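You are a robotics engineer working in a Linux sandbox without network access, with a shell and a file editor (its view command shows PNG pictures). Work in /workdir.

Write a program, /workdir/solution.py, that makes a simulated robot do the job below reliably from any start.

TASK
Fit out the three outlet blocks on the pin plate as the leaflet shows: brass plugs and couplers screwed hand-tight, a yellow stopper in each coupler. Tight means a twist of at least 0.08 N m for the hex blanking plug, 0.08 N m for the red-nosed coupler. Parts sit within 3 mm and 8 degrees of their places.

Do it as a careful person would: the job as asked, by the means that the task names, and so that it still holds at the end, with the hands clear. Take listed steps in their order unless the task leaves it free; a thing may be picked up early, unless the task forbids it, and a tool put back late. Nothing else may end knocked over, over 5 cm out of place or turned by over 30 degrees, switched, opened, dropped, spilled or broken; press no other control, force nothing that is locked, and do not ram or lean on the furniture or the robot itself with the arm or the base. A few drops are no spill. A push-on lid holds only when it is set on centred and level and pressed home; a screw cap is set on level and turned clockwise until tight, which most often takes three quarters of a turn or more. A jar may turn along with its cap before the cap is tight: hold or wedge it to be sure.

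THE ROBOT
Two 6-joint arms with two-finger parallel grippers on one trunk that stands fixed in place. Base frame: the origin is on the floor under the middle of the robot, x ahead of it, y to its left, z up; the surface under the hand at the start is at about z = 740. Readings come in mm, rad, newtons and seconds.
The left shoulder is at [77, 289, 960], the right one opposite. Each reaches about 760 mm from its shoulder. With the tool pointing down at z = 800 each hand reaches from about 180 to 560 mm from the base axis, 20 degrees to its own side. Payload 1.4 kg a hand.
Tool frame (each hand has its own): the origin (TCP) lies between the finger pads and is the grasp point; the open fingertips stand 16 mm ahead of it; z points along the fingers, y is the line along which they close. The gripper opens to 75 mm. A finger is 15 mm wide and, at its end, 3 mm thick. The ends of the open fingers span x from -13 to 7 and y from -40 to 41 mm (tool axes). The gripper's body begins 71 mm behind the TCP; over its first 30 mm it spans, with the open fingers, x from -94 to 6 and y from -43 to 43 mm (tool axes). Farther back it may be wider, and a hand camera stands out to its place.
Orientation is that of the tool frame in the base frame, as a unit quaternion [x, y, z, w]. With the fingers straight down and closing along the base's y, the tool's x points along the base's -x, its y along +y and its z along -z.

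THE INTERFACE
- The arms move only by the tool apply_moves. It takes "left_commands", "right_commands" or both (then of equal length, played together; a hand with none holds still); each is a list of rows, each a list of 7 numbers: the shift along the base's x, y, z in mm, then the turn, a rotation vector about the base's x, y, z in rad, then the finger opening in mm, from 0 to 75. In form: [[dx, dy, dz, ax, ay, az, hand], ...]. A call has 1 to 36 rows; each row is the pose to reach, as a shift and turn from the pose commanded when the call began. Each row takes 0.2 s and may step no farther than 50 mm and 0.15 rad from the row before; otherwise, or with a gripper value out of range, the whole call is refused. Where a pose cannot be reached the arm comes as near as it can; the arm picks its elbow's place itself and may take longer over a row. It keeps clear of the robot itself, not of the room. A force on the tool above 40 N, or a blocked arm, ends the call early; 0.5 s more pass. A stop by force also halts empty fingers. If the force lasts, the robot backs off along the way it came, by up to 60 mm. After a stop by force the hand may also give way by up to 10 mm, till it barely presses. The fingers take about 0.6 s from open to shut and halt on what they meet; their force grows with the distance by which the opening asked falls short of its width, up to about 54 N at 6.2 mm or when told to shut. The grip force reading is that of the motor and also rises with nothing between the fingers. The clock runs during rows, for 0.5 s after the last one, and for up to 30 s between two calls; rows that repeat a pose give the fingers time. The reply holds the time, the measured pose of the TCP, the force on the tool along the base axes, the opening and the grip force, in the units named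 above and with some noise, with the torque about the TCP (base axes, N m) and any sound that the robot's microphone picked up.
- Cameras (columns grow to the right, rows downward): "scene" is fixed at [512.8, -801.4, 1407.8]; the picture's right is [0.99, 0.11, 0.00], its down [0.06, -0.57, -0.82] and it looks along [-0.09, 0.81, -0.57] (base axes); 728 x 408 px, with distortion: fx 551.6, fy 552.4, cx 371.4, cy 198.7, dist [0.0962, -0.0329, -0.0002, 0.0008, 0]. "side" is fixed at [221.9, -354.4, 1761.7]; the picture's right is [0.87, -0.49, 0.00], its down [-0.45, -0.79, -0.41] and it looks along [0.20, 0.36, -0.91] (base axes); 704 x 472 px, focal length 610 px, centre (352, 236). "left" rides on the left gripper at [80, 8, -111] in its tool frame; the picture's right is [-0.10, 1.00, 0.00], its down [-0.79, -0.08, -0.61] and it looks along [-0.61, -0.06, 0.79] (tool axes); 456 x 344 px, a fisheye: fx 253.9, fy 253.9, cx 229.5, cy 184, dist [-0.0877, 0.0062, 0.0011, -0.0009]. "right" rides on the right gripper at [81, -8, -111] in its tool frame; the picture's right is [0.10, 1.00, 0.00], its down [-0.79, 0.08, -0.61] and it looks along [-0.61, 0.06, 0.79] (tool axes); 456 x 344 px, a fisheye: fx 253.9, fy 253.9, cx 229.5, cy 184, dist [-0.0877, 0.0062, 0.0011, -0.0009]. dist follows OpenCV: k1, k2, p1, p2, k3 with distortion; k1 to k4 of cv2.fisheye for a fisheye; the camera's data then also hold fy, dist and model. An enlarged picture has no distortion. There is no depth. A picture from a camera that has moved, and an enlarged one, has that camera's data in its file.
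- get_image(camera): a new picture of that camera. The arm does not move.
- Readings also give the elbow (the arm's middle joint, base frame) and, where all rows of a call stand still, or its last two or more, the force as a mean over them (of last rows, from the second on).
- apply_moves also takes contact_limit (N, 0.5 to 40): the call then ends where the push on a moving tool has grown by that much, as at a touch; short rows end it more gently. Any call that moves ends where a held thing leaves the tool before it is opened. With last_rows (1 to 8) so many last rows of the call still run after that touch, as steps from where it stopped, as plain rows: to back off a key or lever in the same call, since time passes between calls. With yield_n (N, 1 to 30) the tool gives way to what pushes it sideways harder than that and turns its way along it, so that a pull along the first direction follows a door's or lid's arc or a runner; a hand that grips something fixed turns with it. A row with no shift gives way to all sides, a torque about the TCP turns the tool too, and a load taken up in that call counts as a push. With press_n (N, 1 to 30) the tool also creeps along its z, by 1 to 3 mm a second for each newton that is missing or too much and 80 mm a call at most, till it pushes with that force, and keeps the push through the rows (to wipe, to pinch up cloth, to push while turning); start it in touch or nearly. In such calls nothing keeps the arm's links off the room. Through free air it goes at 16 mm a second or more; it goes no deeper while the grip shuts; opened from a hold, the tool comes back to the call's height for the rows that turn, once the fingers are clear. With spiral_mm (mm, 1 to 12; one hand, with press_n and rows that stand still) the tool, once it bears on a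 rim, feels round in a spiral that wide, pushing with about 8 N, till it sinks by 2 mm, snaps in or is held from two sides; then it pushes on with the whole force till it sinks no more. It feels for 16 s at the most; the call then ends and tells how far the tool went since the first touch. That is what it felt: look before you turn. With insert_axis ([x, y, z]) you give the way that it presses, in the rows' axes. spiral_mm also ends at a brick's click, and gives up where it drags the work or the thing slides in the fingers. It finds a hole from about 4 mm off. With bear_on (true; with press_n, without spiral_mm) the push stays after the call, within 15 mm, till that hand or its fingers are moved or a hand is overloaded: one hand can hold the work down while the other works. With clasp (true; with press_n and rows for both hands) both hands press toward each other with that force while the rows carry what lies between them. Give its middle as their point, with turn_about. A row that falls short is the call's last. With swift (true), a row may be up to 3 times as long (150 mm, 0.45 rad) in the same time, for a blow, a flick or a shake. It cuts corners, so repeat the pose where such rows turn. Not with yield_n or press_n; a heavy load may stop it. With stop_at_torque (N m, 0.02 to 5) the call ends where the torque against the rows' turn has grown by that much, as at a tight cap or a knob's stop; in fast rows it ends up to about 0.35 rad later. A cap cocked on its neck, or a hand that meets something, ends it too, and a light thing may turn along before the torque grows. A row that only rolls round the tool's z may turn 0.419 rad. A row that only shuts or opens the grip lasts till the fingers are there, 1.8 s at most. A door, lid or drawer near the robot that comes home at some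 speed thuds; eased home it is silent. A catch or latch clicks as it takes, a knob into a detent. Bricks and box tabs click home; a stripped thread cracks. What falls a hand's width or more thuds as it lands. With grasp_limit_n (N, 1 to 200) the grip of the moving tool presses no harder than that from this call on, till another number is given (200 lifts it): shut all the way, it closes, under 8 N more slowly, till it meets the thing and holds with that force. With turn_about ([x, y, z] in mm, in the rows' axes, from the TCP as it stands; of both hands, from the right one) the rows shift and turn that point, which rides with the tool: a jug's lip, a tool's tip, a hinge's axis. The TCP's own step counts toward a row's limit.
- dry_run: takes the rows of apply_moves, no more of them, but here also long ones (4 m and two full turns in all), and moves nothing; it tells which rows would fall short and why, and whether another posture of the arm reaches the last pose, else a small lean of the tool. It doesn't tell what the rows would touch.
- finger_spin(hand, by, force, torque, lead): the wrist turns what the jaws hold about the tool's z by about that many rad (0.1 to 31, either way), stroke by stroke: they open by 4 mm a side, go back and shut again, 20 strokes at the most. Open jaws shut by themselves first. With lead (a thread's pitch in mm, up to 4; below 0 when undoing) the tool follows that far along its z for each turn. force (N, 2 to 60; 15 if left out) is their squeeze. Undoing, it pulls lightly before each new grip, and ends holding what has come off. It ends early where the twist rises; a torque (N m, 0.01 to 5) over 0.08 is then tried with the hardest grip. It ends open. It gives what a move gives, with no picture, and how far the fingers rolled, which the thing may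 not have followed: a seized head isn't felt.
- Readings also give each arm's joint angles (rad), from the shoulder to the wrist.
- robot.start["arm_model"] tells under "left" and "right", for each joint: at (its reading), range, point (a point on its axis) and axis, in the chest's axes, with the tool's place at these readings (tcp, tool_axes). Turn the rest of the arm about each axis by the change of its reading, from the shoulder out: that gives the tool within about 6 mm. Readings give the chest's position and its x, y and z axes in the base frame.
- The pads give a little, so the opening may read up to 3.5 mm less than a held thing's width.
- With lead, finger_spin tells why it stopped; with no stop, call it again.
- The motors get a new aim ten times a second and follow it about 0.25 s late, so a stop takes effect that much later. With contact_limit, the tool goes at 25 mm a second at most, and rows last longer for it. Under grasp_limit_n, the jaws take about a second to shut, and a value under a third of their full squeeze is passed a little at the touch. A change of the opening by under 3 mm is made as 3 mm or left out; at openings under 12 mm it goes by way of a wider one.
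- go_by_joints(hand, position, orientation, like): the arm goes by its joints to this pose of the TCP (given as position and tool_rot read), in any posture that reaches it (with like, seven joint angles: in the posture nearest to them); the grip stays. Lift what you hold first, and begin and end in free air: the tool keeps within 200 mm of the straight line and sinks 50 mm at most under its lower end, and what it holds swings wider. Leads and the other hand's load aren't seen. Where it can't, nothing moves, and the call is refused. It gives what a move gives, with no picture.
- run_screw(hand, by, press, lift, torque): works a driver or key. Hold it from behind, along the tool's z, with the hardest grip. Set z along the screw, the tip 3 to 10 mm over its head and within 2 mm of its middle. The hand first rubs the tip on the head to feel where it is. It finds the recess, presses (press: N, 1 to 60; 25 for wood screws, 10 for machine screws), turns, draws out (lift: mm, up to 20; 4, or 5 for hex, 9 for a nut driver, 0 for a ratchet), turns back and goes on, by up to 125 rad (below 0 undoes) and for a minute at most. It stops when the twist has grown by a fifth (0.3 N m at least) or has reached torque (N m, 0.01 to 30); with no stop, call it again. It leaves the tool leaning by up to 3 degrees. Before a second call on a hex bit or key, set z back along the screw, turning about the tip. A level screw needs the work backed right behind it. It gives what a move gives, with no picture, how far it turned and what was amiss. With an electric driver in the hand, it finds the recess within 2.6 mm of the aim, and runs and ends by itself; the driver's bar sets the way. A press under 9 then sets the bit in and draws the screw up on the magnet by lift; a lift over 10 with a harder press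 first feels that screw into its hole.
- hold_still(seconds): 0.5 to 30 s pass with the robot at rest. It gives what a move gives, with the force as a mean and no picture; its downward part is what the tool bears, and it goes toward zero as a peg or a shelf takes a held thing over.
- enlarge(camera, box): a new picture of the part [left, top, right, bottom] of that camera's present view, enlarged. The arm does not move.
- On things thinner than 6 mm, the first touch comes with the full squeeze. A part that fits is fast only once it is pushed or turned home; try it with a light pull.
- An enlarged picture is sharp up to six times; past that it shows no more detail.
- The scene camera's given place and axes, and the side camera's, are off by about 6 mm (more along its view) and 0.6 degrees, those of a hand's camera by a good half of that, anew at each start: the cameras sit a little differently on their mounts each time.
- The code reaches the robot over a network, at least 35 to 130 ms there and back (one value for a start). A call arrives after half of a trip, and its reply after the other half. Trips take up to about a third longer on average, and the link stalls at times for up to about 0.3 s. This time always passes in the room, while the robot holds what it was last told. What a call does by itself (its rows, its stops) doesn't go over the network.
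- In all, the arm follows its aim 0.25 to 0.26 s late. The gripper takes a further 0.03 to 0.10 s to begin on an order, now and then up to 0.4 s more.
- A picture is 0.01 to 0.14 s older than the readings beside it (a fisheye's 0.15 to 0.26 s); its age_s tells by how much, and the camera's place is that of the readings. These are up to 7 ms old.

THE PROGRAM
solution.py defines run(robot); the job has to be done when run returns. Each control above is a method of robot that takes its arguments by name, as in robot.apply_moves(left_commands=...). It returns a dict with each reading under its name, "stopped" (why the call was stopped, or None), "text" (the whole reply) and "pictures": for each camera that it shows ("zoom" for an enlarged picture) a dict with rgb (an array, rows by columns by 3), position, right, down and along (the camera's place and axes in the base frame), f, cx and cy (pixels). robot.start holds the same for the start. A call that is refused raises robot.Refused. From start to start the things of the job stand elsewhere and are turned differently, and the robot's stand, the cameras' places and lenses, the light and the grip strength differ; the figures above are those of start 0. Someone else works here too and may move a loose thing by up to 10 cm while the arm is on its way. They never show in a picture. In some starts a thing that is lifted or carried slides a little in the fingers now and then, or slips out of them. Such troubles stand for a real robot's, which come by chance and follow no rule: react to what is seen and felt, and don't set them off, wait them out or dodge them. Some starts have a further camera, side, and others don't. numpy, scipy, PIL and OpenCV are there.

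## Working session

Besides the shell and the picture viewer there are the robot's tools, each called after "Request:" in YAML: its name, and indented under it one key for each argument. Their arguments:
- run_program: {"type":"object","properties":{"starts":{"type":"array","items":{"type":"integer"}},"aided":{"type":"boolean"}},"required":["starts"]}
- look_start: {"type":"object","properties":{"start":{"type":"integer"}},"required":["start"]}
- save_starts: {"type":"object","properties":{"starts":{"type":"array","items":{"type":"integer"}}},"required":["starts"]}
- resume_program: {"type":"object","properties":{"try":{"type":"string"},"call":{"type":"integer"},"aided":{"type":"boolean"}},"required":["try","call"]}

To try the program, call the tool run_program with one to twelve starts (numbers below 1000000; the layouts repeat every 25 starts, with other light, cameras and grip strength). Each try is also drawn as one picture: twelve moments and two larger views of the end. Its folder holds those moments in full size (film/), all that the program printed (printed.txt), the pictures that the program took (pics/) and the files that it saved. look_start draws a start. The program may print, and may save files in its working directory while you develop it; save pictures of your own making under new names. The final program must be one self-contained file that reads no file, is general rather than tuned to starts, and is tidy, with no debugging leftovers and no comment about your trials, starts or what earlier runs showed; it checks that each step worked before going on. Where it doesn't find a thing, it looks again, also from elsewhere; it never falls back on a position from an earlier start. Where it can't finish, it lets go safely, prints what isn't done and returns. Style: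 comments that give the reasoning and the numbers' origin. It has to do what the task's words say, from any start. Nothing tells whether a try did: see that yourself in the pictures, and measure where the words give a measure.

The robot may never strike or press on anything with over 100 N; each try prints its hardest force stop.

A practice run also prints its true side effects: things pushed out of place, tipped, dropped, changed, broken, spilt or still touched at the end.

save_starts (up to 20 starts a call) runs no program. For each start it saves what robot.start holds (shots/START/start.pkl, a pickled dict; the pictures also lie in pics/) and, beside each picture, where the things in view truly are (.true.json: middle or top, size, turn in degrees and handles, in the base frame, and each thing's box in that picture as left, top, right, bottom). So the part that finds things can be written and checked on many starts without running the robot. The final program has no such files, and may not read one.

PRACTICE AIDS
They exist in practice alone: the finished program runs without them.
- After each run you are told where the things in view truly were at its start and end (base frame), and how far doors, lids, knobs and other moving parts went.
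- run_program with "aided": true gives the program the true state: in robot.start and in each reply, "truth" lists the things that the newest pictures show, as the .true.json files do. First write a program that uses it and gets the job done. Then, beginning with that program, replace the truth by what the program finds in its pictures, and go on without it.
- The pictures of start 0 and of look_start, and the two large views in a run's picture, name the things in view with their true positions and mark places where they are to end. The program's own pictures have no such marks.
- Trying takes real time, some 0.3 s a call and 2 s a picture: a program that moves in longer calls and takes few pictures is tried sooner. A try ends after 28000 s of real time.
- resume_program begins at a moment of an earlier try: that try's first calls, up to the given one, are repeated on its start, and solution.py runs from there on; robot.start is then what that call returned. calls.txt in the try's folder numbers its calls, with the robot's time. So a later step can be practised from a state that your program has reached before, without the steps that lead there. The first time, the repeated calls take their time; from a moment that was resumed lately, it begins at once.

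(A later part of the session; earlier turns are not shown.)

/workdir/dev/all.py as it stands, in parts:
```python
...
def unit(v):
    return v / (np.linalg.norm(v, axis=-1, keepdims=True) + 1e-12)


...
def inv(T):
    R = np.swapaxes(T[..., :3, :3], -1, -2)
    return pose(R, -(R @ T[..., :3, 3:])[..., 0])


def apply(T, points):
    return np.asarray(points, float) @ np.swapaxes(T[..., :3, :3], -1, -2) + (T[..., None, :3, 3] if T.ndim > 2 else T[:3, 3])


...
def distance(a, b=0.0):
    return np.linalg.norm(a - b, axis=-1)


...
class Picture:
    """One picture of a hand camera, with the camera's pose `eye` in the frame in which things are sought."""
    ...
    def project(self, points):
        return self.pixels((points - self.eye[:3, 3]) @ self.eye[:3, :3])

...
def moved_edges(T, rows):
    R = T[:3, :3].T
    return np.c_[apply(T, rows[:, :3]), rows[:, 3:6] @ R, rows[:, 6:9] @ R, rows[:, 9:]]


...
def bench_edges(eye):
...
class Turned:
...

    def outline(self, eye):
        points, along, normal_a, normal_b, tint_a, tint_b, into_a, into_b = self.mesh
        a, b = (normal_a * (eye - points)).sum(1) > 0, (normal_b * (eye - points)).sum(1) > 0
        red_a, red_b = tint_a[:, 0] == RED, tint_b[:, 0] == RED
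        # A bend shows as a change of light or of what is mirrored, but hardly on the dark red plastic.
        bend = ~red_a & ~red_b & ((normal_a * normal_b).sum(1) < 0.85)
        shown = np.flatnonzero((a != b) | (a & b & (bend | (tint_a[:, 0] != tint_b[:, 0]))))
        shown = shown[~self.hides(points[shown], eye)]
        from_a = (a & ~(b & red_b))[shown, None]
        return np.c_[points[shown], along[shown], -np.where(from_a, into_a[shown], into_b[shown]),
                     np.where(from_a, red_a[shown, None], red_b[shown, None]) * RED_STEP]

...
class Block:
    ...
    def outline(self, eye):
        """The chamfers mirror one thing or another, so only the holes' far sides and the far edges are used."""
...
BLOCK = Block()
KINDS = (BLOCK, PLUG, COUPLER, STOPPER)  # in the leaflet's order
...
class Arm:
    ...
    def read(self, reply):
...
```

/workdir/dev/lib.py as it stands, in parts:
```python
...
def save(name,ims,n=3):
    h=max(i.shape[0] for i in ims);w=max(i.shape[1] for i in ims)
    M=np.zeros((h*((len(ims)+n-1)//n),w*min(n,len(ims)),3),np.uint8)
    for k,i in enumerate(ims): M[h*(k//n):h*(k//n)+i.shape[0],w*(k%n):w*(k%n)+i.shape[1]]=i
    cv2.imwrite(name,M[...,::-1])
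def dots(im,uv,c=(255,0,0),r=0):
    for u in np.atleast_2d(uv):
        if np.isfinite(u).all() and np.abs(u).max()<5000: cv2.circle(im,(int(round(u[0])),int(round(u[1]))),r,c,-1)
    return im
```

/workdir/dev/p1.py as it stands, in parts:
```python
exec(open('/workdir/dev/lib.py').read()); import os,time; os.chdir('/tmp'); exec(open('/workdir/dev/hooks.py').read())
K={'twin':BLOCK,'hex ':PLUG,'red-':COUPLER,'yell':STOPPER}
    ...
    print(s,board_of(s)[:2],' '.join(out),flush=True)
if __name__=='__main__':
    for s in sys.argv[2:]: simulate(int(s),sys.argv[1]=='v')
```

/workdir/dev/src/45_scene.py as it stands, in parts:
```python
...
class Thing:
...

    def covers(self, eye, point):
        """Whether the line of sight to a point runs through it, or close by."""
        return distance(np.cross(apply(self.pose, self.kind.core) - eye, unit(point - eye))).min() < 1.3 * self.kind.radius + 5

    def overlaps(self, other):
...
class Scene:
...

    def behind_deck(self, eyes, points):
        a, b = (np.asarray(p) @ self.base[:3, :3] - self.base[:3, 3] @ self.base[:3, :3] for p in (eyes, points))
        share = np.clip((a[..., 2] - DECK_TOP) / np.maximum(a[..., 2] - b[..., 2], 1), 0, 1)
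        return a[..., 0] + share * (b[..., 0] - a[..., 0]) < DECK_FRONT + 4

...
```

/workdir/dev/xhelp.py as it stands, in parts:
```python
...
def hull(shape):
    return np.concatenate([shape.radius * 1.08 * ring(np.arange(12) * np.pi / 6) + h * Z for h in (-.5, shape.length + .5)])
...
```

```bash
cd /workdir && cut -c1-230 runs/025_start25/log.txt | grep -v swept | head -170
```

```text
   0 true board [395.  35.   0.]
   3   fingers 89 0.91 [-2.9  0.4  4.7]
   3   fingers 72 0.73 [-0.2  0.2 -0.2]
   3   board [(504, 0.81)]
   3       locate left True 499 0.80 surprise 0.10 moved [ 0.  -0.1  0.1]
  11   fingers 92 0.94 [ 1.   1.5 -8.1]
  11   fingers 86 0.88 [-0.1  0.2  0.3]
  11   board [(566, 0.92), (567, 0.92), (567, 0.92)]
  11       locate right True 565 0.92 surprise 0.12 moved [-0.1  0.1 -0. ]
  11   view right [-144.9 -160.  1012.8] gain 47.00
  11     travel right [0. 0. 0.] 0.00
  14       locate right True 513 0.91 surprise 2.16 moved [-2.4 -1.  -1.4]
  14     scan 0.18 plug at [  85.6 -175.1  767. ] tilt 88 dir -5 | true coupler off [  0.6  54.9 -10. ] yaw -90 tilt 0
  14     scan 0.33 plug at [ -85.2 -285.4  761.6] tilt 5 dir 26 | true stopper off [-0.2 -0.4  0.6] yaw -90 tilt 0
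  14     scan 0.74 stopper at [ -85.6 -284.9  762.3] tilt 0 dir 10 | true stopper off [-0.6  0.1  1.3] yaw -90 tilt 0
  14     scan 0.36 plug at [ 136.9 -145.5  763.8] tilt 0 dir 33 | true plug off [-0.1  0.5  0.8] yaw 153 tilt 0
  14     scan 0.15 plug at [ -10.6 -173.5  767.8] tilt 179 dir 34 | true stopper off [74.4 56.5  6.8] yaw -90 tilt 0
  14     scan 0.13 stopper at [  -2.7 -122.1  773.2] tilt 91 dir -177 | true stopper off [ 82.3 107.9  12.2] yaw -90 tilt 0
  14     scan 0.31 plug at [ -86.9 -228.1  769.4] tilt 177 dir 28 | true stopper off [-1.9  1.9  8.4] yaw -90 tilt 0
  14     scan 0.77 stopper at [ -85.7 -229.6  762.8] tilt 0 dir -9 | true stopper off [-0.7  0.4  1.8] yaw -90 tilt 0
  14     scan 0.42 plug at [  -0.3 -285.   763.8] tilt 0 dir 30 | true plug off [-0.3  0.   0.8] yaw -90 tilt 0
  14     scan 0.13 plug at [-109.1 -159.6  769.4] tilt 2 dir 30 | true stopper off [-24.1  70.4   8.4] yaw -90 tilt 0
  14   view right [ -57.2 -160.   987.4] gain 39.22
  14     travel right [0. 0. 0.] 0.00
  22       locate right True 425 0.91 surprise 1.71 moved [-1.8  2.7 -1. ]
  22     scan 0.65 coupler at [  88.7 -231.6  774.7] tilt 3 dir -1 | true coupler off [ 3.7 -1.6 -2.3] yaw -90 tilt 0
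  22     scan 0.20 plug at [  74.6 -275.3  766.4] tilt 90 dir 134 | true coupler off [-10.4 -45.3 -10.6] yaw -90 tilt 0
  22     scan 0.58 coupler at [  86.1 -230.1  776.5] tilt 1 dir 3 | true coupler off [ 1.1 -0.1 -0.5] yaw -90 tilt 0
  22     scan 0.20 plug at [  -5.  -223.9  768.6] tilt 179 dir 38 | true plug off [-5.  61.1  5.6] yaw -90 tilt 0
  22     scan 0.54 coupler at [ 132.4 -286.   762.5] tilt 90 dir -102 | true coupler off [0.4 0.  0.5] yaw -11 tilt 91
  22     scan 0.46 plug at [149.4 -41.6 763.7] tilt 0 dir 20 | true plug off [0.4 0.4 0.7] yaw 80 tilt 0
  22     scan 0.24 stopper at [ -7.4 102.6 774.3] tilt 93 dir 177 | true block off [-80.4 -97.4   9.3] yaw 0 tilt 0
  22   view right [ -43.1  104.8 1014.4] gain 45.45
  22     travel right [0. 0. 0.] 0.00
  31       locate right True 261 0.82 surprise 5.56 moved [11.  -3.9 -1.1]
  31     scan 0.82 block at [ 74.3 199.7 764.5] tilt 1 dir 0 | true block off [ 1.3 -0.3 -0.5] yaw 0 tilt 0
  31     scan 0.82 block at [ 74.6 287.5 764.2] tilt 1 dir 0 | true block off [ 1.6  0.5 -0.8] yaw 0 tilt 0
  31     scan 0.82 block at [-128.3  180.9  764.1] tilt 1 dir 33 | true block off [-0.3 -0.1 -0.9] yaw 33 tilt 0
  31     scan 0.28 stopper at [ -4.6 119.5 772.1] tilt 91 dir -179 | true block off [-77.6 -80.5   7.1] yaw 0 tilt 0
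  31     scan 0.12 plug at [-211.4    3.4  749.4] tilt 90 dir 122 | true block off [ -83.4 -177.6  -15.6] yaw 33 tilt 0
  31   view right [  -0.  -316.8 1022. ] gain 23.03
  31     travel right [0. 0. 0.] 0.00
  40       locate right True 152 0.83 surprise 4.17 moved [-0.1 -0.8 -5.8]
  40     scan 0.49 coupler at [ 158.1 -203.4  758.6] tilt 117 dir -5 | true coupler off [ 2.1  0.6 -1.4] yaw 86 tilt 118
  40   view left [   0.   256.3 1014.4] gain 38.26
  40     travel right [0. 0. 0.] 0.00
  47     travel left [0. 0. 0.] 0.00
  52       locate left True 72 0.99 surprise 2.02 moved [ 7.  -0.5 -2.9]
  52   view left [ 75.  212.2 987.4] gain 20.92
  52     travel left [0. 0. 0.] 0.00
  56       locate left True 299 0.59 surprise 2.14 moved [-1.9 -2.  -1.6]
  56   view left [-66.1  34.5 987.4] gain 12.98
  56     travel left [0. 0. 0.] 0.00
  63       locate left True 367 0.82 surprise 4.25 moved [4.7 5.3 1. ]
  63     scan 0.31 plug at [-168.6 -221.5  752.9] tilt 176 dir 43 | true stopper off [1.4 3.5 3.9] yaw -95 tilt 0
  63     scan 0.53 stopper at [-170.1 -225.1  750.4] tilt 0 dir -12 | true stopper off [-0.1 -0.1  1.4] yaw -95 tilt 0
  63   search over, missing [] base [-388.8  -34.6   -5.9] [-0.1 -0.7 -0.3]
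  63   leaflet 48.35 [238. -20. 740.] 6.00
  63   have 0.74 stopper at [ -85.6 -284.9  762.3] tilt 0 dir 10 | true stopper off [-0.6  0.1  1.3] yaw -90 tilt 0
  63   have 0.36 plug at [ 136.9 -145.5  763.8] tilt 0 dir 33 | true plug off [-0.1  0.5  0.8] yaw 153 tilt 0
  63   have 0.77 stopper at [ -85.7 -229.6  762.8] tilt 0 dir -9 | true stopper off [-0.7  0.4  1.8] yaw -90 tilt 0
  63   have 0.42 plug at [  -0.3 -285.   763.8] tilt 0 dir 30 | true plug off [-0.3  0.   0.8] yaw -90 tilt 0
  63   have 0.65 coupler at [  88.7 -231.6  774.7] tilt 3 dir -1 | true coupler off [ 3.7 -1.6 -2.3] yaw -90 tilt 0
  63   have 0.20 plug at [  74.6 -275.3  766.4] tilt 90 dir 134 | true coupler off [-10.4 -45.3 -10.6] yaw -90 tilt 0
  63   have 0.54 coupler at [ 132.4 -286.   762.5] tilt 90 dir -102 | true coupler off [0.4 0.  0.5] yaw -11 tilt 91
  63   have 0.46 plug at [149.4 -41.6 763.7] tilt 0 dir 20 | true plug off [0.4 0.4 0.7] yaw 80 tilt 0
  63   have 0.82 block at [ 74.3 199.7 764.5] tilt 1 dir 0 | true block off [ 1.3 -0.3 -0.5] yaw 0 tilt 0
  63   have 0.82 block at [ 74.6 287.5 764.2] tilt 1 dir 0 | true block off [ 1.6  0.5 -0.8] yaw 0 tilt 0
  63   have 0.82 block at [-128.3  180.9  764.1] tilt 1 dir 33 | true block off [-0.3 -0.1 -0.9] yaw 33 tilt 0
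  63   have 0.49 coupler at [ 158.1 -203.4  758.6] tilt 117 dir -5 | true coupler off [ 2.1  0.6 -1.4] yaw 86 tilt 118
  63   have 0.53 stopper at [-170.1 -225.1  750.4] tilt 0 dir -12 | true stopper off [-0.1 -0.1  1.4] yaw -95 tilt 0
  63 checkpoint slot0 after call 62
  63 SLOT 0 the block of the left outlet
  63   pick left cost 0.30 block at [-128.3  180.9  764.1] tilt 1 dir 33 | true block off [-0.3 -0.1 -0.9] yaw 33 tilt 0 yaw 33 lean 5 cant 0 pinch [-3.  0. 11.] axis [-0.1  0.  -1. ]
  63     travel left [0. 0. 0.] 0.00
  69       locate left True 231 0.87 surprise 4.51 moved [-5.3  0.3  4.4]
  69     again [0.82, 0.82] block at [-131.5  180.3  767.8] tilt 1 dir 33 | true block off [-3.5 -0.7  2.8] yaw 33 tilt 0 moved [-3.2 -0.6  3.7]
  69   take cost 0.28 yaw 33 lean 5 cant 0 pinch [-3.  0. 11.] axis [-0.1  0.  -1. ]
  72       locate left True 161 0.76 surprise 2.77 moved [-1.   0.4  2.1]
  72     again [0.8] block at [-132.8  181.2  769.9] tilt 1 dir 33 | true block off [-4.8  0.2  4.9] yaw 33 tilt 0 moved [-1.3  0.9  2.2]
  75     at grasp [-0.9 -0.4 -2. ]
  75       locate left True 116 0.64 surprise 0.72 moved [0.  0.  0.2]
  75     final look 0.77 thing off in tool [-0.5  0.2 -2. ] block at [-133.4  181.6  770.2] tilt 1 dir 33 | true block off [-5.4  0.6  5.2] yaw 33 tilt 0
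  80     gauge 0.76 shift [-0.3 -0.2 -1.7] turn [0.  0.2 0. ] pinch [-3.8  0.2  7.2] w 50.70 block at [-132.7  181.8  841.6] tilt 0 dir 33 | true block off [-3.7 -0.2  4.6] yaw 33 tilt 1
  80   release cost 0.83 True
  80   fit the block of the left outlet left yaw 0 lean 5 cant 0
  80     travel left [0. 0. 0.] 0.00
  84       locate left True 320 0.78 surprise 3.09 moved [ 1.9  1.5 -0.6]
  84     gauge 0.78 shift [-0.  -0.   0.1] turn [ 0.  0. -0.] pinch [-3.9  0.2  7.3] w 50.70 block at [ 40.   87.9 844.7] tilt 1 dir 0 | true block off [ 0.  -0.1  0.7] yaw 0 tilt 1
  87       locate left True 273 0.81 surprise 2.70 moved [ 1.7  0.3 -0.2]
  87     gauge 0.78 shift [-0.1  0.   0. ] turn [-0. -0.  0.] pinch [-4.   0.2  7.3] w 50.70 block at [ 40.3  85.1 797.5] tilt 0 dir 0 | true block off [0.3 0.1 0.5] yaw 0 tilt 0
  87       locate left True 408 0.85 surprise 0.28 moved [-0.   0.1 -0.4]
  87     register [ 2.4  0.2 11.6] tilt [-0.2 -0.1] yaw 0.13
  91     gauge 0.79 shift [ 0. -0.  0.] turn [0.1 0.  0. ] pinch [-3.9  0.2  7.3] w 50.70 block at [ 36.7  86.1 780.3] tilt 0 dir 0 | true block off [-1.3  0.1  0.3] yaw 0 tilt 0
  91       locate left True 381 0.85 surprise 0.79 moved [ 1.1 -0.9  0.6]
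  91     register [-0.1  0.3 -4.7] tilt [ 0.6 -0.1] yaw 0.02
  93     gauge 0.78 shift [-0.  0.  0.] turn [ 0.  -0.2 -0.1] pinch [-4.   0.1  7.3] w 50.70 block at [ 37.8  85.5 776.2] tilt 0 dir 0 | true block off [-0.2 -0.5  0.2] yaw 0 tilt 0
  93       locate left True 378 0.86 surprise 0.33 moved [-0.1 -0.1  0.6]
  93     register [-0.2  0.5 -8.8] tilt [ 0.3 -0.1] yaw 0.16
  93   home? [-0.2  0.5  0.2]
 101       locate left True 324 0.73 surprise 2.34 moved [ 0.1  0.9 -0.6]
 101   fitted 0.81 block at [ 37.9  85.  776.5] tilt 0 dir -0 | true block off [-0.1 -1.   0.5] yaw 0 tilt 0
 101 checkpoint slot1 after call 94
 101 SLOT 1 the block of the middle outlet
 101   pick left cost 0.51 block at [ 74.3 199.7 764.5] tilt 1 dir 0 | true block off [ 1.3 -0.3 -0.5] yaw 0 tilt 0 yaw 0 lean 5 cant 0 pinch [-3.  0. 11.] axis [-0.1  0.  -1. ]
 101     travel left [0. 0. 0.] 0.00
 104       locate left True 189 0.78 surprise 2.50 moved [-0.3 -1.4  1.4]
 104     again [0.83, 0.83] block at [ 73.1 200.5 765.5] tilt 0 dir -0 | true block off [0.1 0.5 0.5] yaw 0 tilt 0 moved [-1.2  0.8  1. ]
 104   take cost 0.46 yaw -0 lean 5 cant 0 pinch [-3.  0. 11.] axis [-0.1  0.  -1. ]
 107       locate left True 124 0.70 surprise 2.22 moved [ 1.4 -0.6 -0.4]
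 107     again [0.81] block at [ 73.1 200.5 765.4] tilt 0 dir 0 | true block off [0.1 0.5 0.4] yaw 0 tilt 0 moved [-0.1  0.1 -0.1]
 110     at grasp [-0.2  0.2 -0.1]
 110       locate left True 94 0.64 surprise 1.77 moved [ 1.   0.1 -0.2]
 110     final look 0.78 thing off in tool [ 0.7  0.3 -0.3] block at [ 73.2 200.8 765.4] tilt 0 dir 0 | true block off [0.2 0.8 0.4] yaw 0 tilt 0
 115     gauge 0.76 shift [ 1.  -0.2 -0.3] turn [-0.2 -0.2 -0.1] pinch [-2.1  0.1 10.6] w 50.70 block at [ 70.2 200.3 832.6] tilt 1 dir 0 | true block off [ 0.2 -0.7  1.6] yaw 0 tilt 1
 115   release cost 0.38 True
 115   fit the block of the middle outlet left yaw -0 lean 5 cant -0
 115     travel left [0. 0. 0.] 0.01
 118       locate left True 346 0.78 surprise 2.23 moved [ 0.8  1.9 -0.1]
 118     gauge 0.79 shift [-0.  0.  0.] turn [ 0. -0. -0.] pinch [-2.1  0.1 10.6] w 50.70 block at [ 38.7   2.9 846.2] tilt 0 dir -0 | true block off [-0.3 -0.1  0.2] yaw 0 tilt 0
 121       locate left True 306 0.77 surprise 1.78 moved [ 1.1  0.3 -0.4]
 121     gauge 0.79 shift [-0.1 -0.   0. ] turn [ 0. -0. -0.] pinch [-2.2  0.1 10.6] w 50.70 block at [ 40.8  -0.2 798.3] tilt 0 dir 0 | true block off [ 0.8 -0.2  0.3] yaw 0 tilt 0
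 121       locate left True 480 0.82 surprise 0.14 moved [-0.1  0.2 -0.1]
 121     register [ 2.9  0.  12.7] tilt [-0.2 -0.1] yaw 0.06
 126     gauge 0.80 shift [-0.  0.  0.] turn [-0.  -0.  -0.1] pinch [-2.3  0.1 10.7] w 50.70 block at [ 38.    1.4 780.1] tilt 0 dir 0 | true block off [-0.   1.4  0.1] yaw 0 tilt 0
 126       locate left True 454 0.80 surprise 0.49 moved [ 0.1 -1.1 -0. ]
 126     register [ 0.1  0.4 -5.4] tilt [ 0.1 -0.4] yaw 0.12
 128     gauge 0.78 shift [-0.   0.   0.1] turn [ 0.  -0.1  0. ] pinch [-2.3  0.1 10.7] w 50.70 block at [ 37.9   1.7 775.2] tilt 0 dir 0 | true block off [-0.1  0.7 -0.8] yaw 0 tilt 0
 128       locate left True 451 0.80 surprise 0.71 moved [ 0.  -0.5  1. ]
 128     register [-0.   1.2 -9.3] tilt [ 0.  -0.3] yaw 0.12
 128   home? [-0.   1.2 -0.3]
 135       locate left True 359 0.76 surprise 1.76 moved [-0.5  1.  -0.5]
 135   fitted 0.69 block at [ 37.9   0.  776.5] tilt 0 dir -0 | true block off [-0.1 -1.   0.5] yaw 0 tilt 0
 135 checkpoint slot2 after call 126
 135 SLOT 2 the block of the right outlet
 135   pick left cost 0.60 block at [ 74.6 287.5 764.2] tilt 1 dir 0 | true block off [ 1.6  0.5 -0.8] yaw 0 tilt 0 yaw 0 lean 15 cant 0 pinch [-3.  0. 11.] axis [-0.3  0.  -1. ]
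 135     travel left [0. 0. 0.] 0.00
 139       locate left True 98 0.80 surprise 2.26 moved [ 0.9 -1.1 -1.1]
 139     again [0.83, 0.83] block at [ 73.7 287.9 765.2] tilt 0 dir 0 | true block off [0.7 0.9 0.2] yaw 0 tilt 0 moved [-1.   0.4  1. ]
 139   take cost 0.55 yaw 0 lean 15 cant 0 pinch [-3.  0. 11.] axis [-0.3  0.  -1. ]
 142       locate left True 69 0.70 surprise 1.81 moved [ 1.5 -0.1  0.1]
 142     again [0.82] block at [ 73.5 287.9 765.3] tilt 0 dir 0 | true block off [0.5 0.9 0.3] yaw 0 tilt 0 moved [-0.2 -0.   0.1]
 145     at grasp [-0.4  1.2  0.8]
 145       locate left True 48 0.56 surprise 0.89 moved [ 0.3 -0.3 -0.1]
 145     final look 0.78 thing off in tool [0.2 1.3 0.2] block at [ 73.1 287.7 765.7] tilt 0 dir 0 | true block off [0.1 0.7 0.7] yaw 0 tilt 0
 150     gauge 0.76 shift [ 0.4 -0.2 -1.5] turn [ 0.2 -0.  -0.1] pinch [-2.9  0.2 10.3] w 50.70 block at [ 71.8 287.1 833.8] tilt 1 dir 0 | true block off [0.8 1.1 1.8] yaw 0 tilt 1
 150   release cost 0.56 True
 150   fit the block of the right outlet left yaw -0 lean 15 cant 0
 150     travel left [0. 0. 0.] 0.00
 156       locate left True 313 0.76 surprise 2.14 moved [-0.3  1.9 -0.5]
 156     gauge 0.77 shift [ 0.1 -0.  -0.1] turn [-0. -0.  0.] pinch [-2.8  0.2 10.2] w 50.70 block at [ 37.  -82.4 843.1] tilt 0 dir 0 | true block off [ 0.  -0.4  0.1] yaw 0 tilt 0
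 159       locate left True 286 0.78 surprise 1.38 moved [ 0.7 -0.4  0.3]
 159     gauge 0.77 shift [-0.   0.1  0. ] turn [-0.   0.  -0.1] pinch [-2.8  0.1 10.3] w 50.70 block at [ 40.5 -86.2 800. ] tilt 0 dir 0 | true block off [ 0.5 -0.2  0. ] yaw 0 tilt 0
 159       locate left True 460 0.83 surprise 0.44 moved [-0.2  0.1  0.4]
 159     register [ 2.4 -1.1 15. ] tilt [0.1 0.3] yaw 0.21
 164     gauge 0.73 shift [ 0.   0.  -0.1] turn [ 0.1  0.  -0.1] pinch [-2.8  0.1 10.2] w 50.70 block at [ 37.9 -83.4 780.3] tilt 0 dir 0 | true block off [-0.1  0.6  1.3] yaw 0 tilt 0
 164       locate left True 352 0.72 surprise 0.98 moved [ 0.3 -1.4 -1.3]
 164     register [ 0.2  0.3 -6.5] tilt [0.1 0.1] yaw 0.14
 166     gauge 0.78 shift [-0.1 -0.   0.1] turn [-0.1 -0.   0.1] pinch [-2.9  0.1 10.3] w 50.70 block at [ 37.8 -84.5 774.9] tilt 0 dir -0 | true block off [-0.2 -0.5 -1.1] yaw 0 tilt 0
 166       locate left True 310 0.65 surprise 0.79 moved [ 0.8 -0.7  0.6]
 166     register [  0.7  -0.1 -10.1] tilt [-0.1 -0.1] yaw 0.04
 166   home? [ 0.7 -0.1 -1.1]
 173       locate left True 320 0.71 surprise 2.43 moved [-1.7  1.2  0.3]
 173   fitted 0.65 block at [ 37.9 -85.  776.5] tilt 0 dir -0 | true block off [-0.1 -1.   0.5] yaw 0 tilt 0
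 173 checkpoint slot3 after call 158
 173 SLOT 3 the plug of the left outlet
 173     travel left [0. 0. 0.] 0.00
 180 END
```

```bash
cd /workdir && cut -c1-210 runs/025_start35/log.txt | grep -v -e swept -e ' scan ' -e 'travel' | sed -n 22,135p
```

```text
  53   view left [  -0.   149.9 1012.8] gain 19.94
  56       locate left True 230 0.66 surprise 3.14 moved [ 1.7  0.8 -1.7]
  56   search over, missing [] base [-427.  -134.2   -6.5] [-0.  -0.8  0.2]
  56   leaflet 28.40 [226. -40. 740.] 1.50
  56   have 0.21 plug at [  -4.3 -230.2  768.8] tilt 178 dir 30 | true stopper off [80.7 54.8  7.8] yaw -90 tilt 0
  56   have 0.49 plug at [-190.9 -277.   750.8] tilt 180 dir 47 | true plug off [-0.9 -0.  -0.2] yaw 167 tilt 180
  56   have 0.73 stopper at [-81.1 -93.  762.7] tilt 1 dir -5 | true stopper off [-0.1  0.   1.7] yaw -130 tilt 0
  56   have 0.67 stopper at [ -85.1 -284.9  762. ] tilt 1 dir -1 | true stopper off [-0.1  0.1  1. ] yaw -90 tilt 0
  56   have 0.62 stopper at [-111.1 -132.8  762. ] tilt 1 dir -1 | true stopper off [-0.1  0.2  1. ] yaw -55 tilt 0
  56   have 0.83 block at [ 73.7 201.8 763.8] tilt 1 dir 1 | true block off [ 0.7  1.8 -1.2] yaw 0 tilt 0
  56   have 0.62 coupler at [ 182.9 -275.7  749.6] tilt 90 dir 135 | true coupler off [ 0.9 -0.7  0.6] yaw 46 tilt 89
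  56   have 0.38 plug at [ 168.3 -190.5  752.2] tilt 0 dir -7 | true plug off [0.3 0.5 1.2] yaw -127 tilt 0
  56   have 0.44 coupler at [185.  -46.2 751.3] tilt 90 dir 112 | true coupler off [-0.  -0.2  2.3] yaw -156 tilt 89
  56   have 0.40 plug at [ 122.8 -151.5  764.1] tilt 0 dir 24 | true plug off [-0.2  0.5  1.1] yaw 83 tilt 0
  56   have 0.62 coupler at [185.6 -97.6 750.3] tilt 89 dir -100 | true coupler off [0.6 0.4 1.3] yaw 170 tilt 89
  56   have 0.82 block at [ 74.3 286.5 766.7] tilt 1 dir -0 | true block off [ 1.3 -0.5  1.7] yaw 0 tilt 0
  56   have 0.78 block at [-127.5  158.5  765.8] tilt 0 dir 117 | true block off [-0.5 -2.5  0.8] yaw 116 tilt 0
  56 checkpoint slot0 after call 62
  56 SLOT 0 the block of the left outlet
  56   pick left cost 0.53 block at [ 74.3 286.5 766.7] tilt 1 dir -0 | true block off [ 1.3 -0.5  1.7] yaw 0 tilt 0 yaw -0 lean 10 cant 0 pinch [-3.  0. 11.] axis [-0.2  0.  -1. ]
  64       locate left True 125 0.99 surprise 1.95 moved [-0.8  0.6  0.3]
  64     again [0.84, 0.84] block at [ 73.9 288.  764.5] tilt 0 dir -0 | true block off [ 0.9  1.  -0.5] yaw 0 tilt 0 moved [-0.3  1.4 -2.2]
  64   take cost 0.34 yaw -0 lean 10 cant -0 pinch [-3.  0. 11.] axis [-0.2  0.  -1. ]
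  67       locate left True 80 0.83 surprise 1.57 moved [ 0.3 -0.9  0.5]
  67     again [0.82] block at [ 74.1 287.9 764.9] tilt 0 dir -0 | true block off [ 1.1  0.9 -0.1] yaw 0 tilt 0 moved [ 0.1 -0.   0.4]
  70     at grasp [-0.7  0.7  0.4]
  70       locate left True 62 0.78 surprise 1.19 moved [0.5 0.4 0. ]
  70     final look 0.80 thing off in tool [-0.5  0.5  0.7] block at [ 74.5 288.1 764.6] tilt 0 dir -0 | true block off [ 1.5  1.1 -0.4] yaw 0 tilt 0
  75     gauge 0.76 shift [-1.  -0.1 -1.2] turn [ 0.2 -0.2 -0.1] pinch [-4.6  0.1  9.9] w 50.70 block at [ 72.6 287.3 831.1] tilt 1 dir -1 | true block off [1.6 0.3 2.1] yaw 0 tilt 1
  75   release cost 0.20 True
  75   fit the block of the left outlet left yaw -0 lean 10 cant 0
  78       locate left True 343 0.85 surprise 3.59 moved [-0.4  3.  -1.5]
  78     gauge 0.79 shift [ 0.  0. -0.] turn [ 0.   0.1 -0. ] pinch [-4.5  0.   9.8] w 50.70 block at [ 35.6  86.7 842.8] tilt 0 dir 1 | true block off [-0.4 -1.3  0.8] yaw 1 tilt 0
  81       locate left True 279 0.83 surprise 2.81 moved [0.3 1.  1.3]
  81     gauge 0.78 shift [ 0. -0. -0.] turn [ 0. -0.  0.] pinch [-4.5  0.   9.8] w 50.70 block at [ 38.2  85.4 802. ] tilt 0 dir 0 | true block off [ 0.2 -0.6  1. ] yaw 0 tilt 0
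  81       locate left True 436 0.89 surprise 0.24 moved [-0.1 -0.   0.2]
  81     register [ 0.3  0.4 16.8] tilt [-0.2  0.2] yaw 0.09
  85     gauge 0.78 shift [-0.1  0.   0.1] turn [-0.1 -0.1  0. ] pinch [-4.6  0.   9.9] w 50.70 block at [ 37.4  85.3 782.3] tilt 0 dir 0 | true block off [ 0.4 -0.7  0.3] yaw 0 tilt 0
  85       locate left True 386 0.87 surprise 0.68 moved [-0.1 -0.   0.8]
  85     register [-0.6  0.3 -2.3] tilt [0.1 0. ] yaw -0.03
  87       slide 1 [ 0.5 -0.6 -5.4]
  88     gauge 0.78 shift [-0.   0.   0.1] turn [-0.  0. -0.] pinch [-4.7 -0.   9.9] w 50.70 block at [ 37.4  85.8 777. ] tilt 0 dir 0 | true block off [ 0.4 -0.2  1. ] yaw 0 tilt 0
  88       locate left True 384 0.87 surprise 0.57 moved [-0.1 -0.7  0.8]
  88     register [-0.7  0.1 -7.7] tilt [0.1 0. ] yaw 0.00
  90     gauge 0.79 shift [ 0.  -0.  -0.1] turn [-0.   0.1 -0. ] pinch [-4.6  0.   9.9] w 50.70 block at [ 37.2  85.5 776.9] tilt 0 dir 0 | true block off [ 0.2 -0.5  0.9] yaw 0 tilt 0
  90       locate left True 383 0.88 surprise 0.55 moved [ 0.  -0.4  0.9]
  90     register [-0.7  0.1 -7.8] tilt [0.2 0. ] yaw 0.02
  90   home? [-0.7  0.1  1.2]
  97       locate left True 359 0.83 surprise 3.05 moved [-0.3  0.9 -1.8]
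  97   fitted 0.80 block at [ 37.9  85.  776.5] tilt 0 dir -0 | true block off [ 0.9 -1.   0.5] yaw 0 tilt 0
  97 checkpoint slot1 after call 98
  97 SLOT 1 the block of the middle outlet
  97   pick left cost 0.39 block at [ 73.7 201.8 763.8] tilt 1 dir 1 | true block off [ 0.7  1.8 -1.2] yaw 0 tilt 0 yaw 1 lean 10 cant 0 pinch [-3.  0. 11.] axis [-0.2  0.  -1. ]
 100       locate left True 168 0.81 surprise 1.90 moved [-0.8 -0.5  1. ]
 100     again [0.84, 0.84] block at [ 73.2 200.5 765.6] tilt 0 dir -0 | true block off [0.2 0.5 0.6] yaw 0 tilt 0 moved [-0.5 -1.3  1.8]
 100   take cost 0.31 yaw -0 lean 10 cant -0 pinch [-3.  0. 11.] axis [-0.2  0.  -1. ]
 103       locate left True 125 0.77 surprise 0.70 moved [0.1 0.3 0.3]
 103     again [0.82] block at [ 73.4 200.7 765.6] tilt 0 dir -0 | true block off [0.4 0.7 0.6] yaw 0 tilt 0 moved [ 0.2  0.2 -0. ]
 105     at grasp [0.6 0.8 1.5]
 105       locate left True 101 0.73 surprise 2.77 moved [0.3 1.6 0.2]
 105     final look 0.80 thing off in tool [ 0.9 -0.6  1.8] block at [ 73.5 200.9 765.4] tilt 0 dir -0 | true block off [0.5 0.9 0.4] yaw 0 tilt 0
 111     gauge 0.76 shift [ 0.5  0.  -0.5] turn [-0.2  0.4  0.2] pinch [-2.1 -0.  12.2] w 50.70 block at [ 71.3 200.3 829.7] tilt 1 dir -0 | true block off [1.3 0.3 2.7] yaw 0 tilt 1
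 111   release cost 0.18 True
 111   fit the block of the middle outlet left yaw 0 lean 10 cant -0
 115       locate left True 356 0.81 surprise 3.34 moved [ 1.3  3.3 -0.3]
 115     gauge 0.79 shift [ 0.  0. -0.] turn [ 0.   0.1 -0. ] pinch [-2.  -0.  12.2] w 50.70 block at [ 37.    5.3 842.2] tilt 1 dir 0 | true block off [-0.   0.3  0.2] yaw 0 tilt 1
 117       locate left True 304 0.76 surprise 2.30 moved [0.9 0.9 1. ]
 117     gauge 0.76 shift [-0.1  0.   0. ] turn [-0. -0.  0.] pinch [-2.1 -0.  12.2] w 50.70 block at [ 40.    0.3 799.3] tilt 1 dir 0 | true block off [0.  0.3 0.3] yaw 0 tilt 1
 117       locate left True 503 0.83 surprise 0.13 moved [-0.  0.  0.]
 117     register [ 2.2  0.3 13.9] tilt [-0.4 -0.1] yaw 0.14
 121     gauge 0.79 shift [-0.  0.  0.] turn [ 0. -0. -0.] pinch [-2.1 -0.1 12.2] w 50.70 block at [ 37.3   0.  781.6] tilt 0 dir 0 | true block off [ 0.3  0.  -0.4] yaw 0 tilt 0
 121       locate left True 427 0.76 surprise 2.91 moved [-0.   7.1  1.5]
 121     register [-0.6  7.1 -2.4] tilt [ 0.3 -0.2] yaw 0.05
 123       slide 1 [-1.   4.5 -4. ]
 125       slide 1.50 [-0.8  4.3 -5.6]
 126     gauge 0.78 shift [-0. -0. -0.] turn [-0.1  0.1  0. ] pinch [-2.1 -0.  12.2] w 50.70 block at [ 37.2   5.1 777.6] tilt 1 dir 0 | true block off [0.2 6.1 1.6] yaw 0 tilt 1
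 126       locate left True 440 0.77 surprise 1.57 moved [0.  4.  0.5]
 126     register [-0.7  9.3 -7.5] tilt [ 0.2 -0.8] yaw 0.10
 128       slide 1 [-0.8  7.1 -7.3]
 129     gauge 0.78 shift [-0.  0.  0.] turn [ 0. -0.  0.] pinch [-2.1 -0.1 12.2] w 50.70 block at [ 37.3   7.9 777.7] tilt 1 dir 0 | true block off [-0.7  8.9  1.7] yaw 0 tilt 1
 129       locate left True 448 0.76 surprise 0.55 moved [0.1 1.3 0.3]
 129     register [-0.6  9.4 -7.5] tilt [ 0.3 -0.9] yaw 0.19
 131       slide 1 [-0.7  7.2 -7. ]
 132     gauge 0.78 shift [ 0.  0. -0.] turn [ 0.  0. -0.] pinch [-2.1 -0.1 12.2] w 50.70 block at [ 37.4   7.9 778.1] tilt 1 dir 0 | true block off [-0.6  8.9  2.1] yaw 0 tilt 1
 132       locate left True 446 0.77 surprise 0.51 moved [-0.1  1.2 -0. ]
 132     register [-0.6  9.4 -7.6] tilt [ 0.5 -1. ] yaw 0.22
 134       slide 1 [-0.9  7.4 -7.3]
 136     gauge 0.79 shift [-0.  0. -0.] turn [0. 0. 0.] pinch [-2.1 -0.1 12.2] w 50.70 block at [ 37.2   8.4 777.8] tilt 1 dir 0 | true block off [-0.8  9.4  1.8] yaw 0 tilt 1
 136       locate left True 445 0.76 surprise 0.36 moved [0.2 0.7 0.2]
 136     register [-0.6  9.4 -7.6] tilt [ 0.5 -1.1] yaw 0.20
 137       slide 1 [-0.8  7.  -7.2]
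 139     gauge 0.78 shift [-0.  -0.   0.1] turn [-0. -0. -0.] pinch [-2.2 -0.1 12.2] w 50.70 block at [ 37.4   7.8 777.8] tilt 1 dir 0 | true block off [-0.6  8.8  1.8] yaw 0 tilt 1
 139       locate left True 444 0.76 surprise 0.57 moved [0.1 1.4 0.1]
 139     register [-0.6  9.4 -7.6] tilt [ 0.5 -1.2] yaw 0.20
 140       slide 1 [-0.8  7.5 -7.4]
 142 TROUBLE the block of the middle outlet did not go in
 145   release cost 0.18 True
 145   fit the block of the middle outlet left yaw 0 lean 10 cant -0
 147       locate left True 362 0.83 surprise 2.41 moved [-0.3 -2.9 -1.3]
 147     gauge 0.79 shift [ 0.2 -0.  -0.1] turn [0.  0.1 0. ] pinch [-2.  -0.  12.2] w 50.70 block at [ 39.   -2.5 843.3] tilt 0 dir -0 | true block off [0.  0.5 0.3] yaw 0 tilt 0
 149       locate left True 304 0.75 surprise 2.70 moved [-0. -1.  1.]
 149     gauge 0.76 shift [-0.1  0.   0. ] turn [-0.1 -0.   0. ] pinch [-2.  -0.1 12.2] w 50.70 block at [ 39.3  -2.9 801.4] tilt 0 dir -0 | true block off [0.3 0.1 0.4] yaw 0 tilt 0
 149       locate left True 491 0.82 surprise 0.20 moved [-0.  -0.2  0.1]
 149     register [ 1.4 -3.2 16.1] tilt [-0.4  0.1] yaw -0.46
 154     gauge 0.78 shift [ 0.   0.  -0.1] turn [-0.   0.1 -0.1] pinch [-2.  -0.1 12.1] w 50.70 block at [ 37.5  -2.1 785.8] tilt 0 dir -0 | true block off [-0.5  0.9 -0.2] yaw 0 tilt 0
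 154       locate left True 438 0.76 surprise 2.75 moved [0.2 6.6 1.3]
 154     register [-0.3  4.4  1.6] tilt [0.1 0.2] yaw 0.01
 156       slide 1 [-1.2  0.8  1.4]
 157       slide 1.50 [-1.4 -0.7  1.2]
 158       slide 2 [-1.6 -2.3  1.2]
 160     gauge 0.79 shift [-0.  -0.   0.1] turn [ 0.1 -0.   0. ] pinch [-2.1 -0.1 12.1] w 50.70 block at [ 37.1  -0.6 786.9] tilt 0 dir -0 | true block off [0.1 4.4 0.9] yaw 0 tilt 0
 160       locate left True 433 0.76 surprise 1.22 moved [0.1 2.9 0.4]
 160     register [-0.7  2.2  1.8] tilt [0.1 0. ] yaw 0.05
 162       slide 1 [-1.4  0.5  1.5]
```

```bash
cd /workdir && cat dev/ba.py | head -40; cat > dev/kv.py <<'E'
"""kv.py run  t0 t1 [tags]  -> /tmp/kv.png with overlays"""
exec(open('/workdir/dev/lib.py').read())
K={k.name:k for k in KINDS}
def load(run):
    out=[]
    with open(f'/workdir/runs/{run}/kept.pkl','rb') as f:
        while True:
            try: out.append(pickle.load(f))
            except EOFError: return out
def pic(d,mask=True):
    P=Picture(dict(d,rgb=cv2.imdecode(d['png'],1)),d['eye'])
    if mask: P.clear=cv2.imdecode(d['clear'],0)
    return P
def show(d,size=520,plain=False):
    P=pic(d); k=size/P.rgb.shape[1]; im=cv2.resize(P.rgb,None,fx=k,fy=k,interpolation=cv2.INTER_CUBIC); cl=cv2.resize(P.clear,im.shape[1::-1],interpolation=cv2.INTER_NEAREST)
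    if not plain:
        if d['tag']=='locate': im[cl==0]=(im[cl==0]*.6).astype(np.uint8)
        def draw(pts,c): dots(im,(P.project(pts)+.5)*k-.5,c,1 if size>600 else 0)
        if d['tag']=='locate': draw(bench_edges(P.eye[:3,3])[:,:3],(255,0,255))
        if d['cargo']: T=d['tool']@d['held']; draw(moved_edges(T,K[d['cargo']].outline(apply(inv(T),P.eye[:3,3])))[:,:3],(0,255,0))
        if d.get('found') is not None: T=d['found']; draw(moved_edges(T,K[d['kind']].outline(apply(inv(T),P.eye[:3,3])))[:,:3],(0,255,255))
    cv2.putText(im,'%s %d'%(d['tag'],d['t']),(4,16),0,.55,(255,255,255),2); return im
if __name__=='__main__':
    D=load(sys.argv[1]); t0,t1=map(float,sys.argv[2:4]); tags=[a for a in sys.argv[4:] if a!='plain']
    S=[d for d in D if t0<=d['t']<t1+1 and (not tags or d['tag'] in tags)]; print(len(S),[(d['tag'],int(d['t'])) for d in S][:30])
    S=S[:12]; n=2 if len(S)<=4 else 3 if len(S)<=9 else 4
    save('/tmp/kv.png',[show(d,1500//n,'plain' in sys.argv) for d in S],n)
E
python3 dev/kv.py 025_start35 117 121
```

```text
from scipy.optimize import least_squares
def bundle(views, rows_of, theta, free, names, rounds=(6,4,3,3), sig=.4, prior=None):
    """views: list of [picture, pose]; rows_of(theta, eye, key)->rows with the same count for all theta"""
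    theta=np.array(theta,float); free=np.array(free)
    for reach in rounds:
        M=[]
        for P,T in views:
            seen=inv(P.eye)@T; eye=inv(seen)[:3,3]; rows=rows_of(theta,eye)
            px,n=across(P,moved_edges(seen,rows)); ok,off=find_edges(P,px,n,rows[:,9:],reach); ok&=P.sees(px)
            M.append((P,seen,eye,ok,(px+off[:,None]*n)[ok],n[ok]))
        def one(m,th,x):
            P,seen,eye,ok,tg,n=m
            return ((P.pixels(apply(seen@step(x),rows_of(th,eye)[ok,:3]))-tg)*n).sum(1)
        X_=np.zeros((len(M),6)); 
        for it in range(4):
            H=np.eye(len(free))*1e-1; g=np.zeros(len(free)); keep=[]; allr=[]
            for m,x in zip(M,X_):
                def f(v):
                    th=theta.copy(); th[free]+=v[6:]; return one(m,th,x+v[:6])
                r,J=slopes(f,np.zeros(6+len(free)),np.r_[1e-3,1e-3,1e-3,1e-5,1e-5,1e-5,np.full(len(free),1e-3)])
                s=max(sig,(reach-2)/3); w=1/(1+(r/s)**2)**2/s**2; A=J.T@(J*w[:,None]); b=J.T@(w*r); A[:6,:6]+=np.diag([.01]*3+[100]*3)
                Ai=np.linalg.inv(A[:6,:6]); H+=A[6:,6:]-A[6:,:6]@Ai@A[:6,6:]; g+=b[6:]-A[6:,:6]@Ai@b[:6]; keep.append((Ai,A[:6,6:],b[:6])); allr.append(r)
            d=-np.linalg.solve(H,g); theta[free]+=d
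            for x,(Ai,B,b) in zip(X_,keep): x-=Ai@(b+B@d)
        for v,x in zip(views,X_): v[1]=v[1]@step(x)
    sd=np.sqrt(np.diag(np.linalg.inv(H))); r=np.concatenate(allr)
    print('inliers',(np.abs(r)<1).mean().round(2),'med',np.median(np.abs(r)).round(2),' '.join(f'{names[i]}={theta[i]:.2f}({s:.2f})' for i,s in zip(free,sd)))
    return theta
def masked(d):
    P=Picture(d,d['eye'])
    for body in (BODY, finger_points(d['opening'], 1, 1), finger_points(d['opening'], -1, 1)): P.hide(apply(inv(d['mount']), with_midpoints(body)))
    return P
def overlay(P,rows,T,k=1.5):
    im=cv2.resize(P.rgb,None,fx=k,fy=k,interpolation=cv2.INTER_CUBIC)
    return dots(im,(P.project(apply(T,rows[:,:3]))+.5)*k-.5,(0,255,255),1 if k>1.9 else 0)[::-1,::-1]
5 [('locate', 117), ('gauge', 117), ('locate', 117), ('gauge', 121), ('locate', 121)]
```

View /tmp/kv.png

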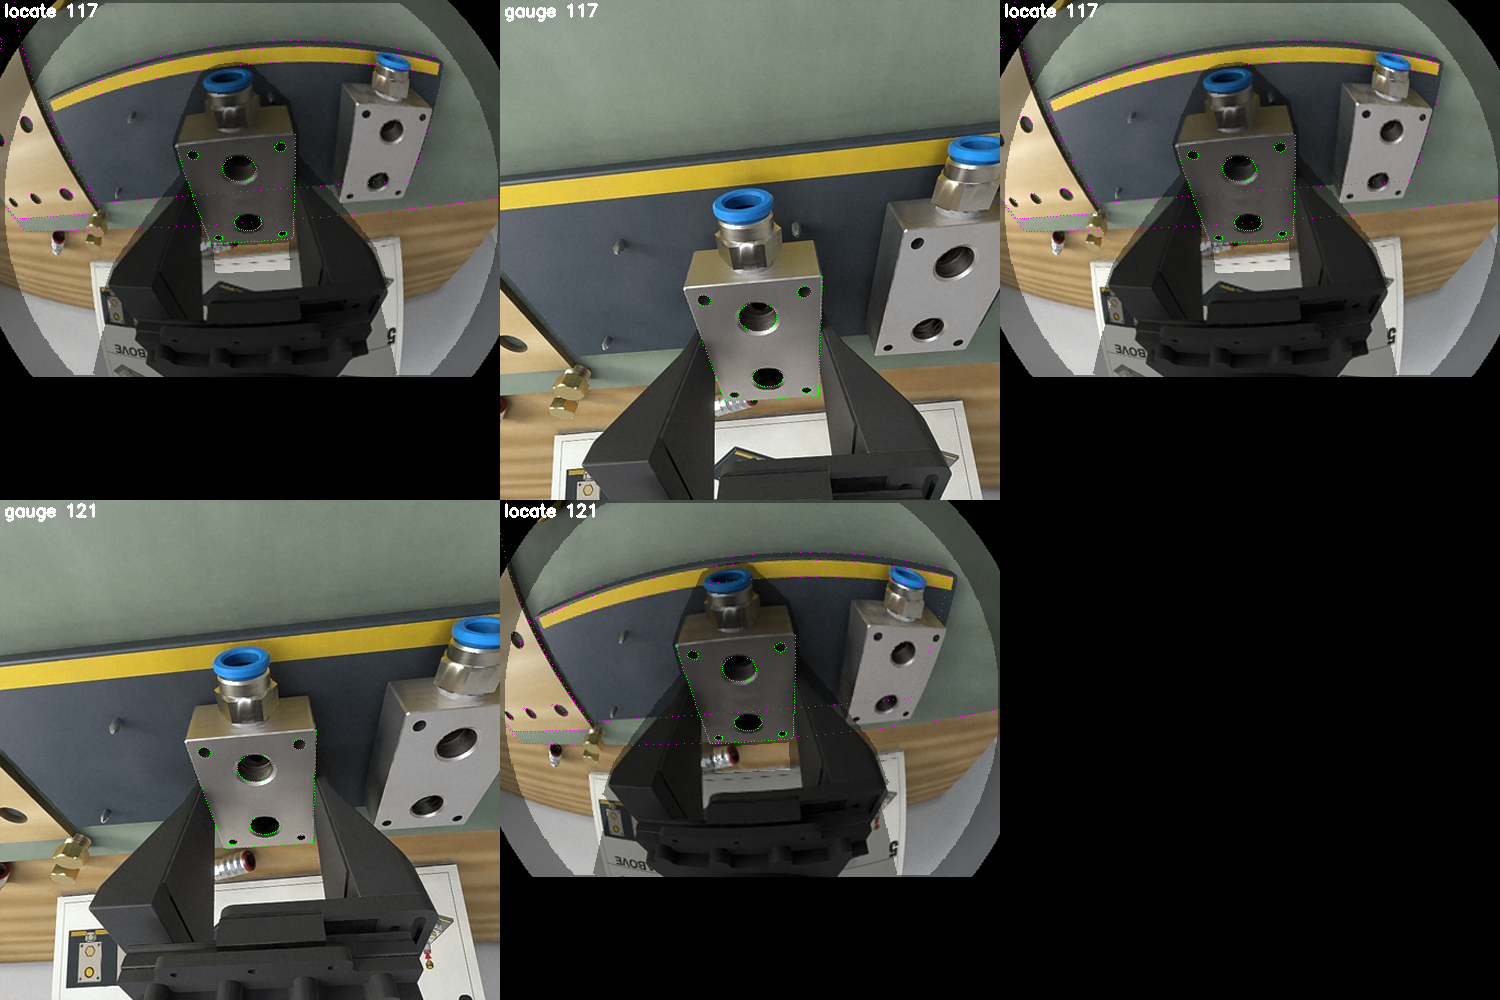

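```bash
cd /workdir && python3 - <<'E'
def sub(p,a,b,n=1):
    s=open(p).read(); assert s.count(a)>=1,(p,a); open(p,'w').write(s.replace(a,b) if n==0 else s.replace(a,b,n))
p='dev/src/45_scene.py'
sub(p,'''    def covers(self, eye, point):
        """Whether the line of sight to a point runs through it, or close by."""
        return distance(np.cross(apply(self.pose, self.kind.core) - eye, unit(point - eye))).min() < 1.3 * self.kind.radius + 5
''','''    def outline(self, eye):
        return moved_edges(self.pose, self.kind.outline(apply(inv(self.pose), eye)))

    def covers(self, eye, points, margin):
        """Whether the lines of sight to points run through the box round it."""
        eye, points = apply(inv(self.pose), eye), apply(inv(self.pose), points)
        box = np.array([self.kind.hull.min(0) - margin, self.kind.hull.max(0) + margin])
        crossings = (box - eye) / (points - eye + 1e-9)[..., None, :]
        return crossings.min(-2).max(-1) < np.minimum(crossings.max(-2).min(-1), 1)
''')
sub(p,'''    def behind_deck(self''','''    def landmarks(self, eye, things=None):
        """The edges by which an arm finds its place: those of given things, or of the bench and the seated blocks."""
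        parts = [(None, bench_edges(eye))] * (things is None)
        parts += [(thing, thing.outline(eye)) for thing in things or self.things if things or (thing.fitted and thing.kind is BLOCK)]
        for thing in self.things:
            parts = [(owner, rows[~thing.covers(eye, rows[:, :3], 2)] if owner is not thing and (owner is None or thing.kind is not BLOCK or not thing.fitted) else rows) for owner, rows in parts]
        return np.concatenate([rows for _, rows in parts])

    def behind_deck(self''')
E
grep -n "covers" dev/src/*
```

```text
dev/src/20_pictures.py:61:        """Leaves out what the convex body with these points (camera's frame) covers."""
dev/src/45_scene.py:23:    def covers(self, eye, points, margin):
dev/src/45_scene.py:59:            parts = [(owner, rows[~thing.covers(eye, rows[:, :3], 2)] if owner is not thing and (owner is None or thing.kind is not BLOCK or not thing.fitted) else rows) for owner, rows in parts]
dev/src/60_job.py:95:                        or any(thing.covers(eye, point) for thing in self.scene.things)):
```

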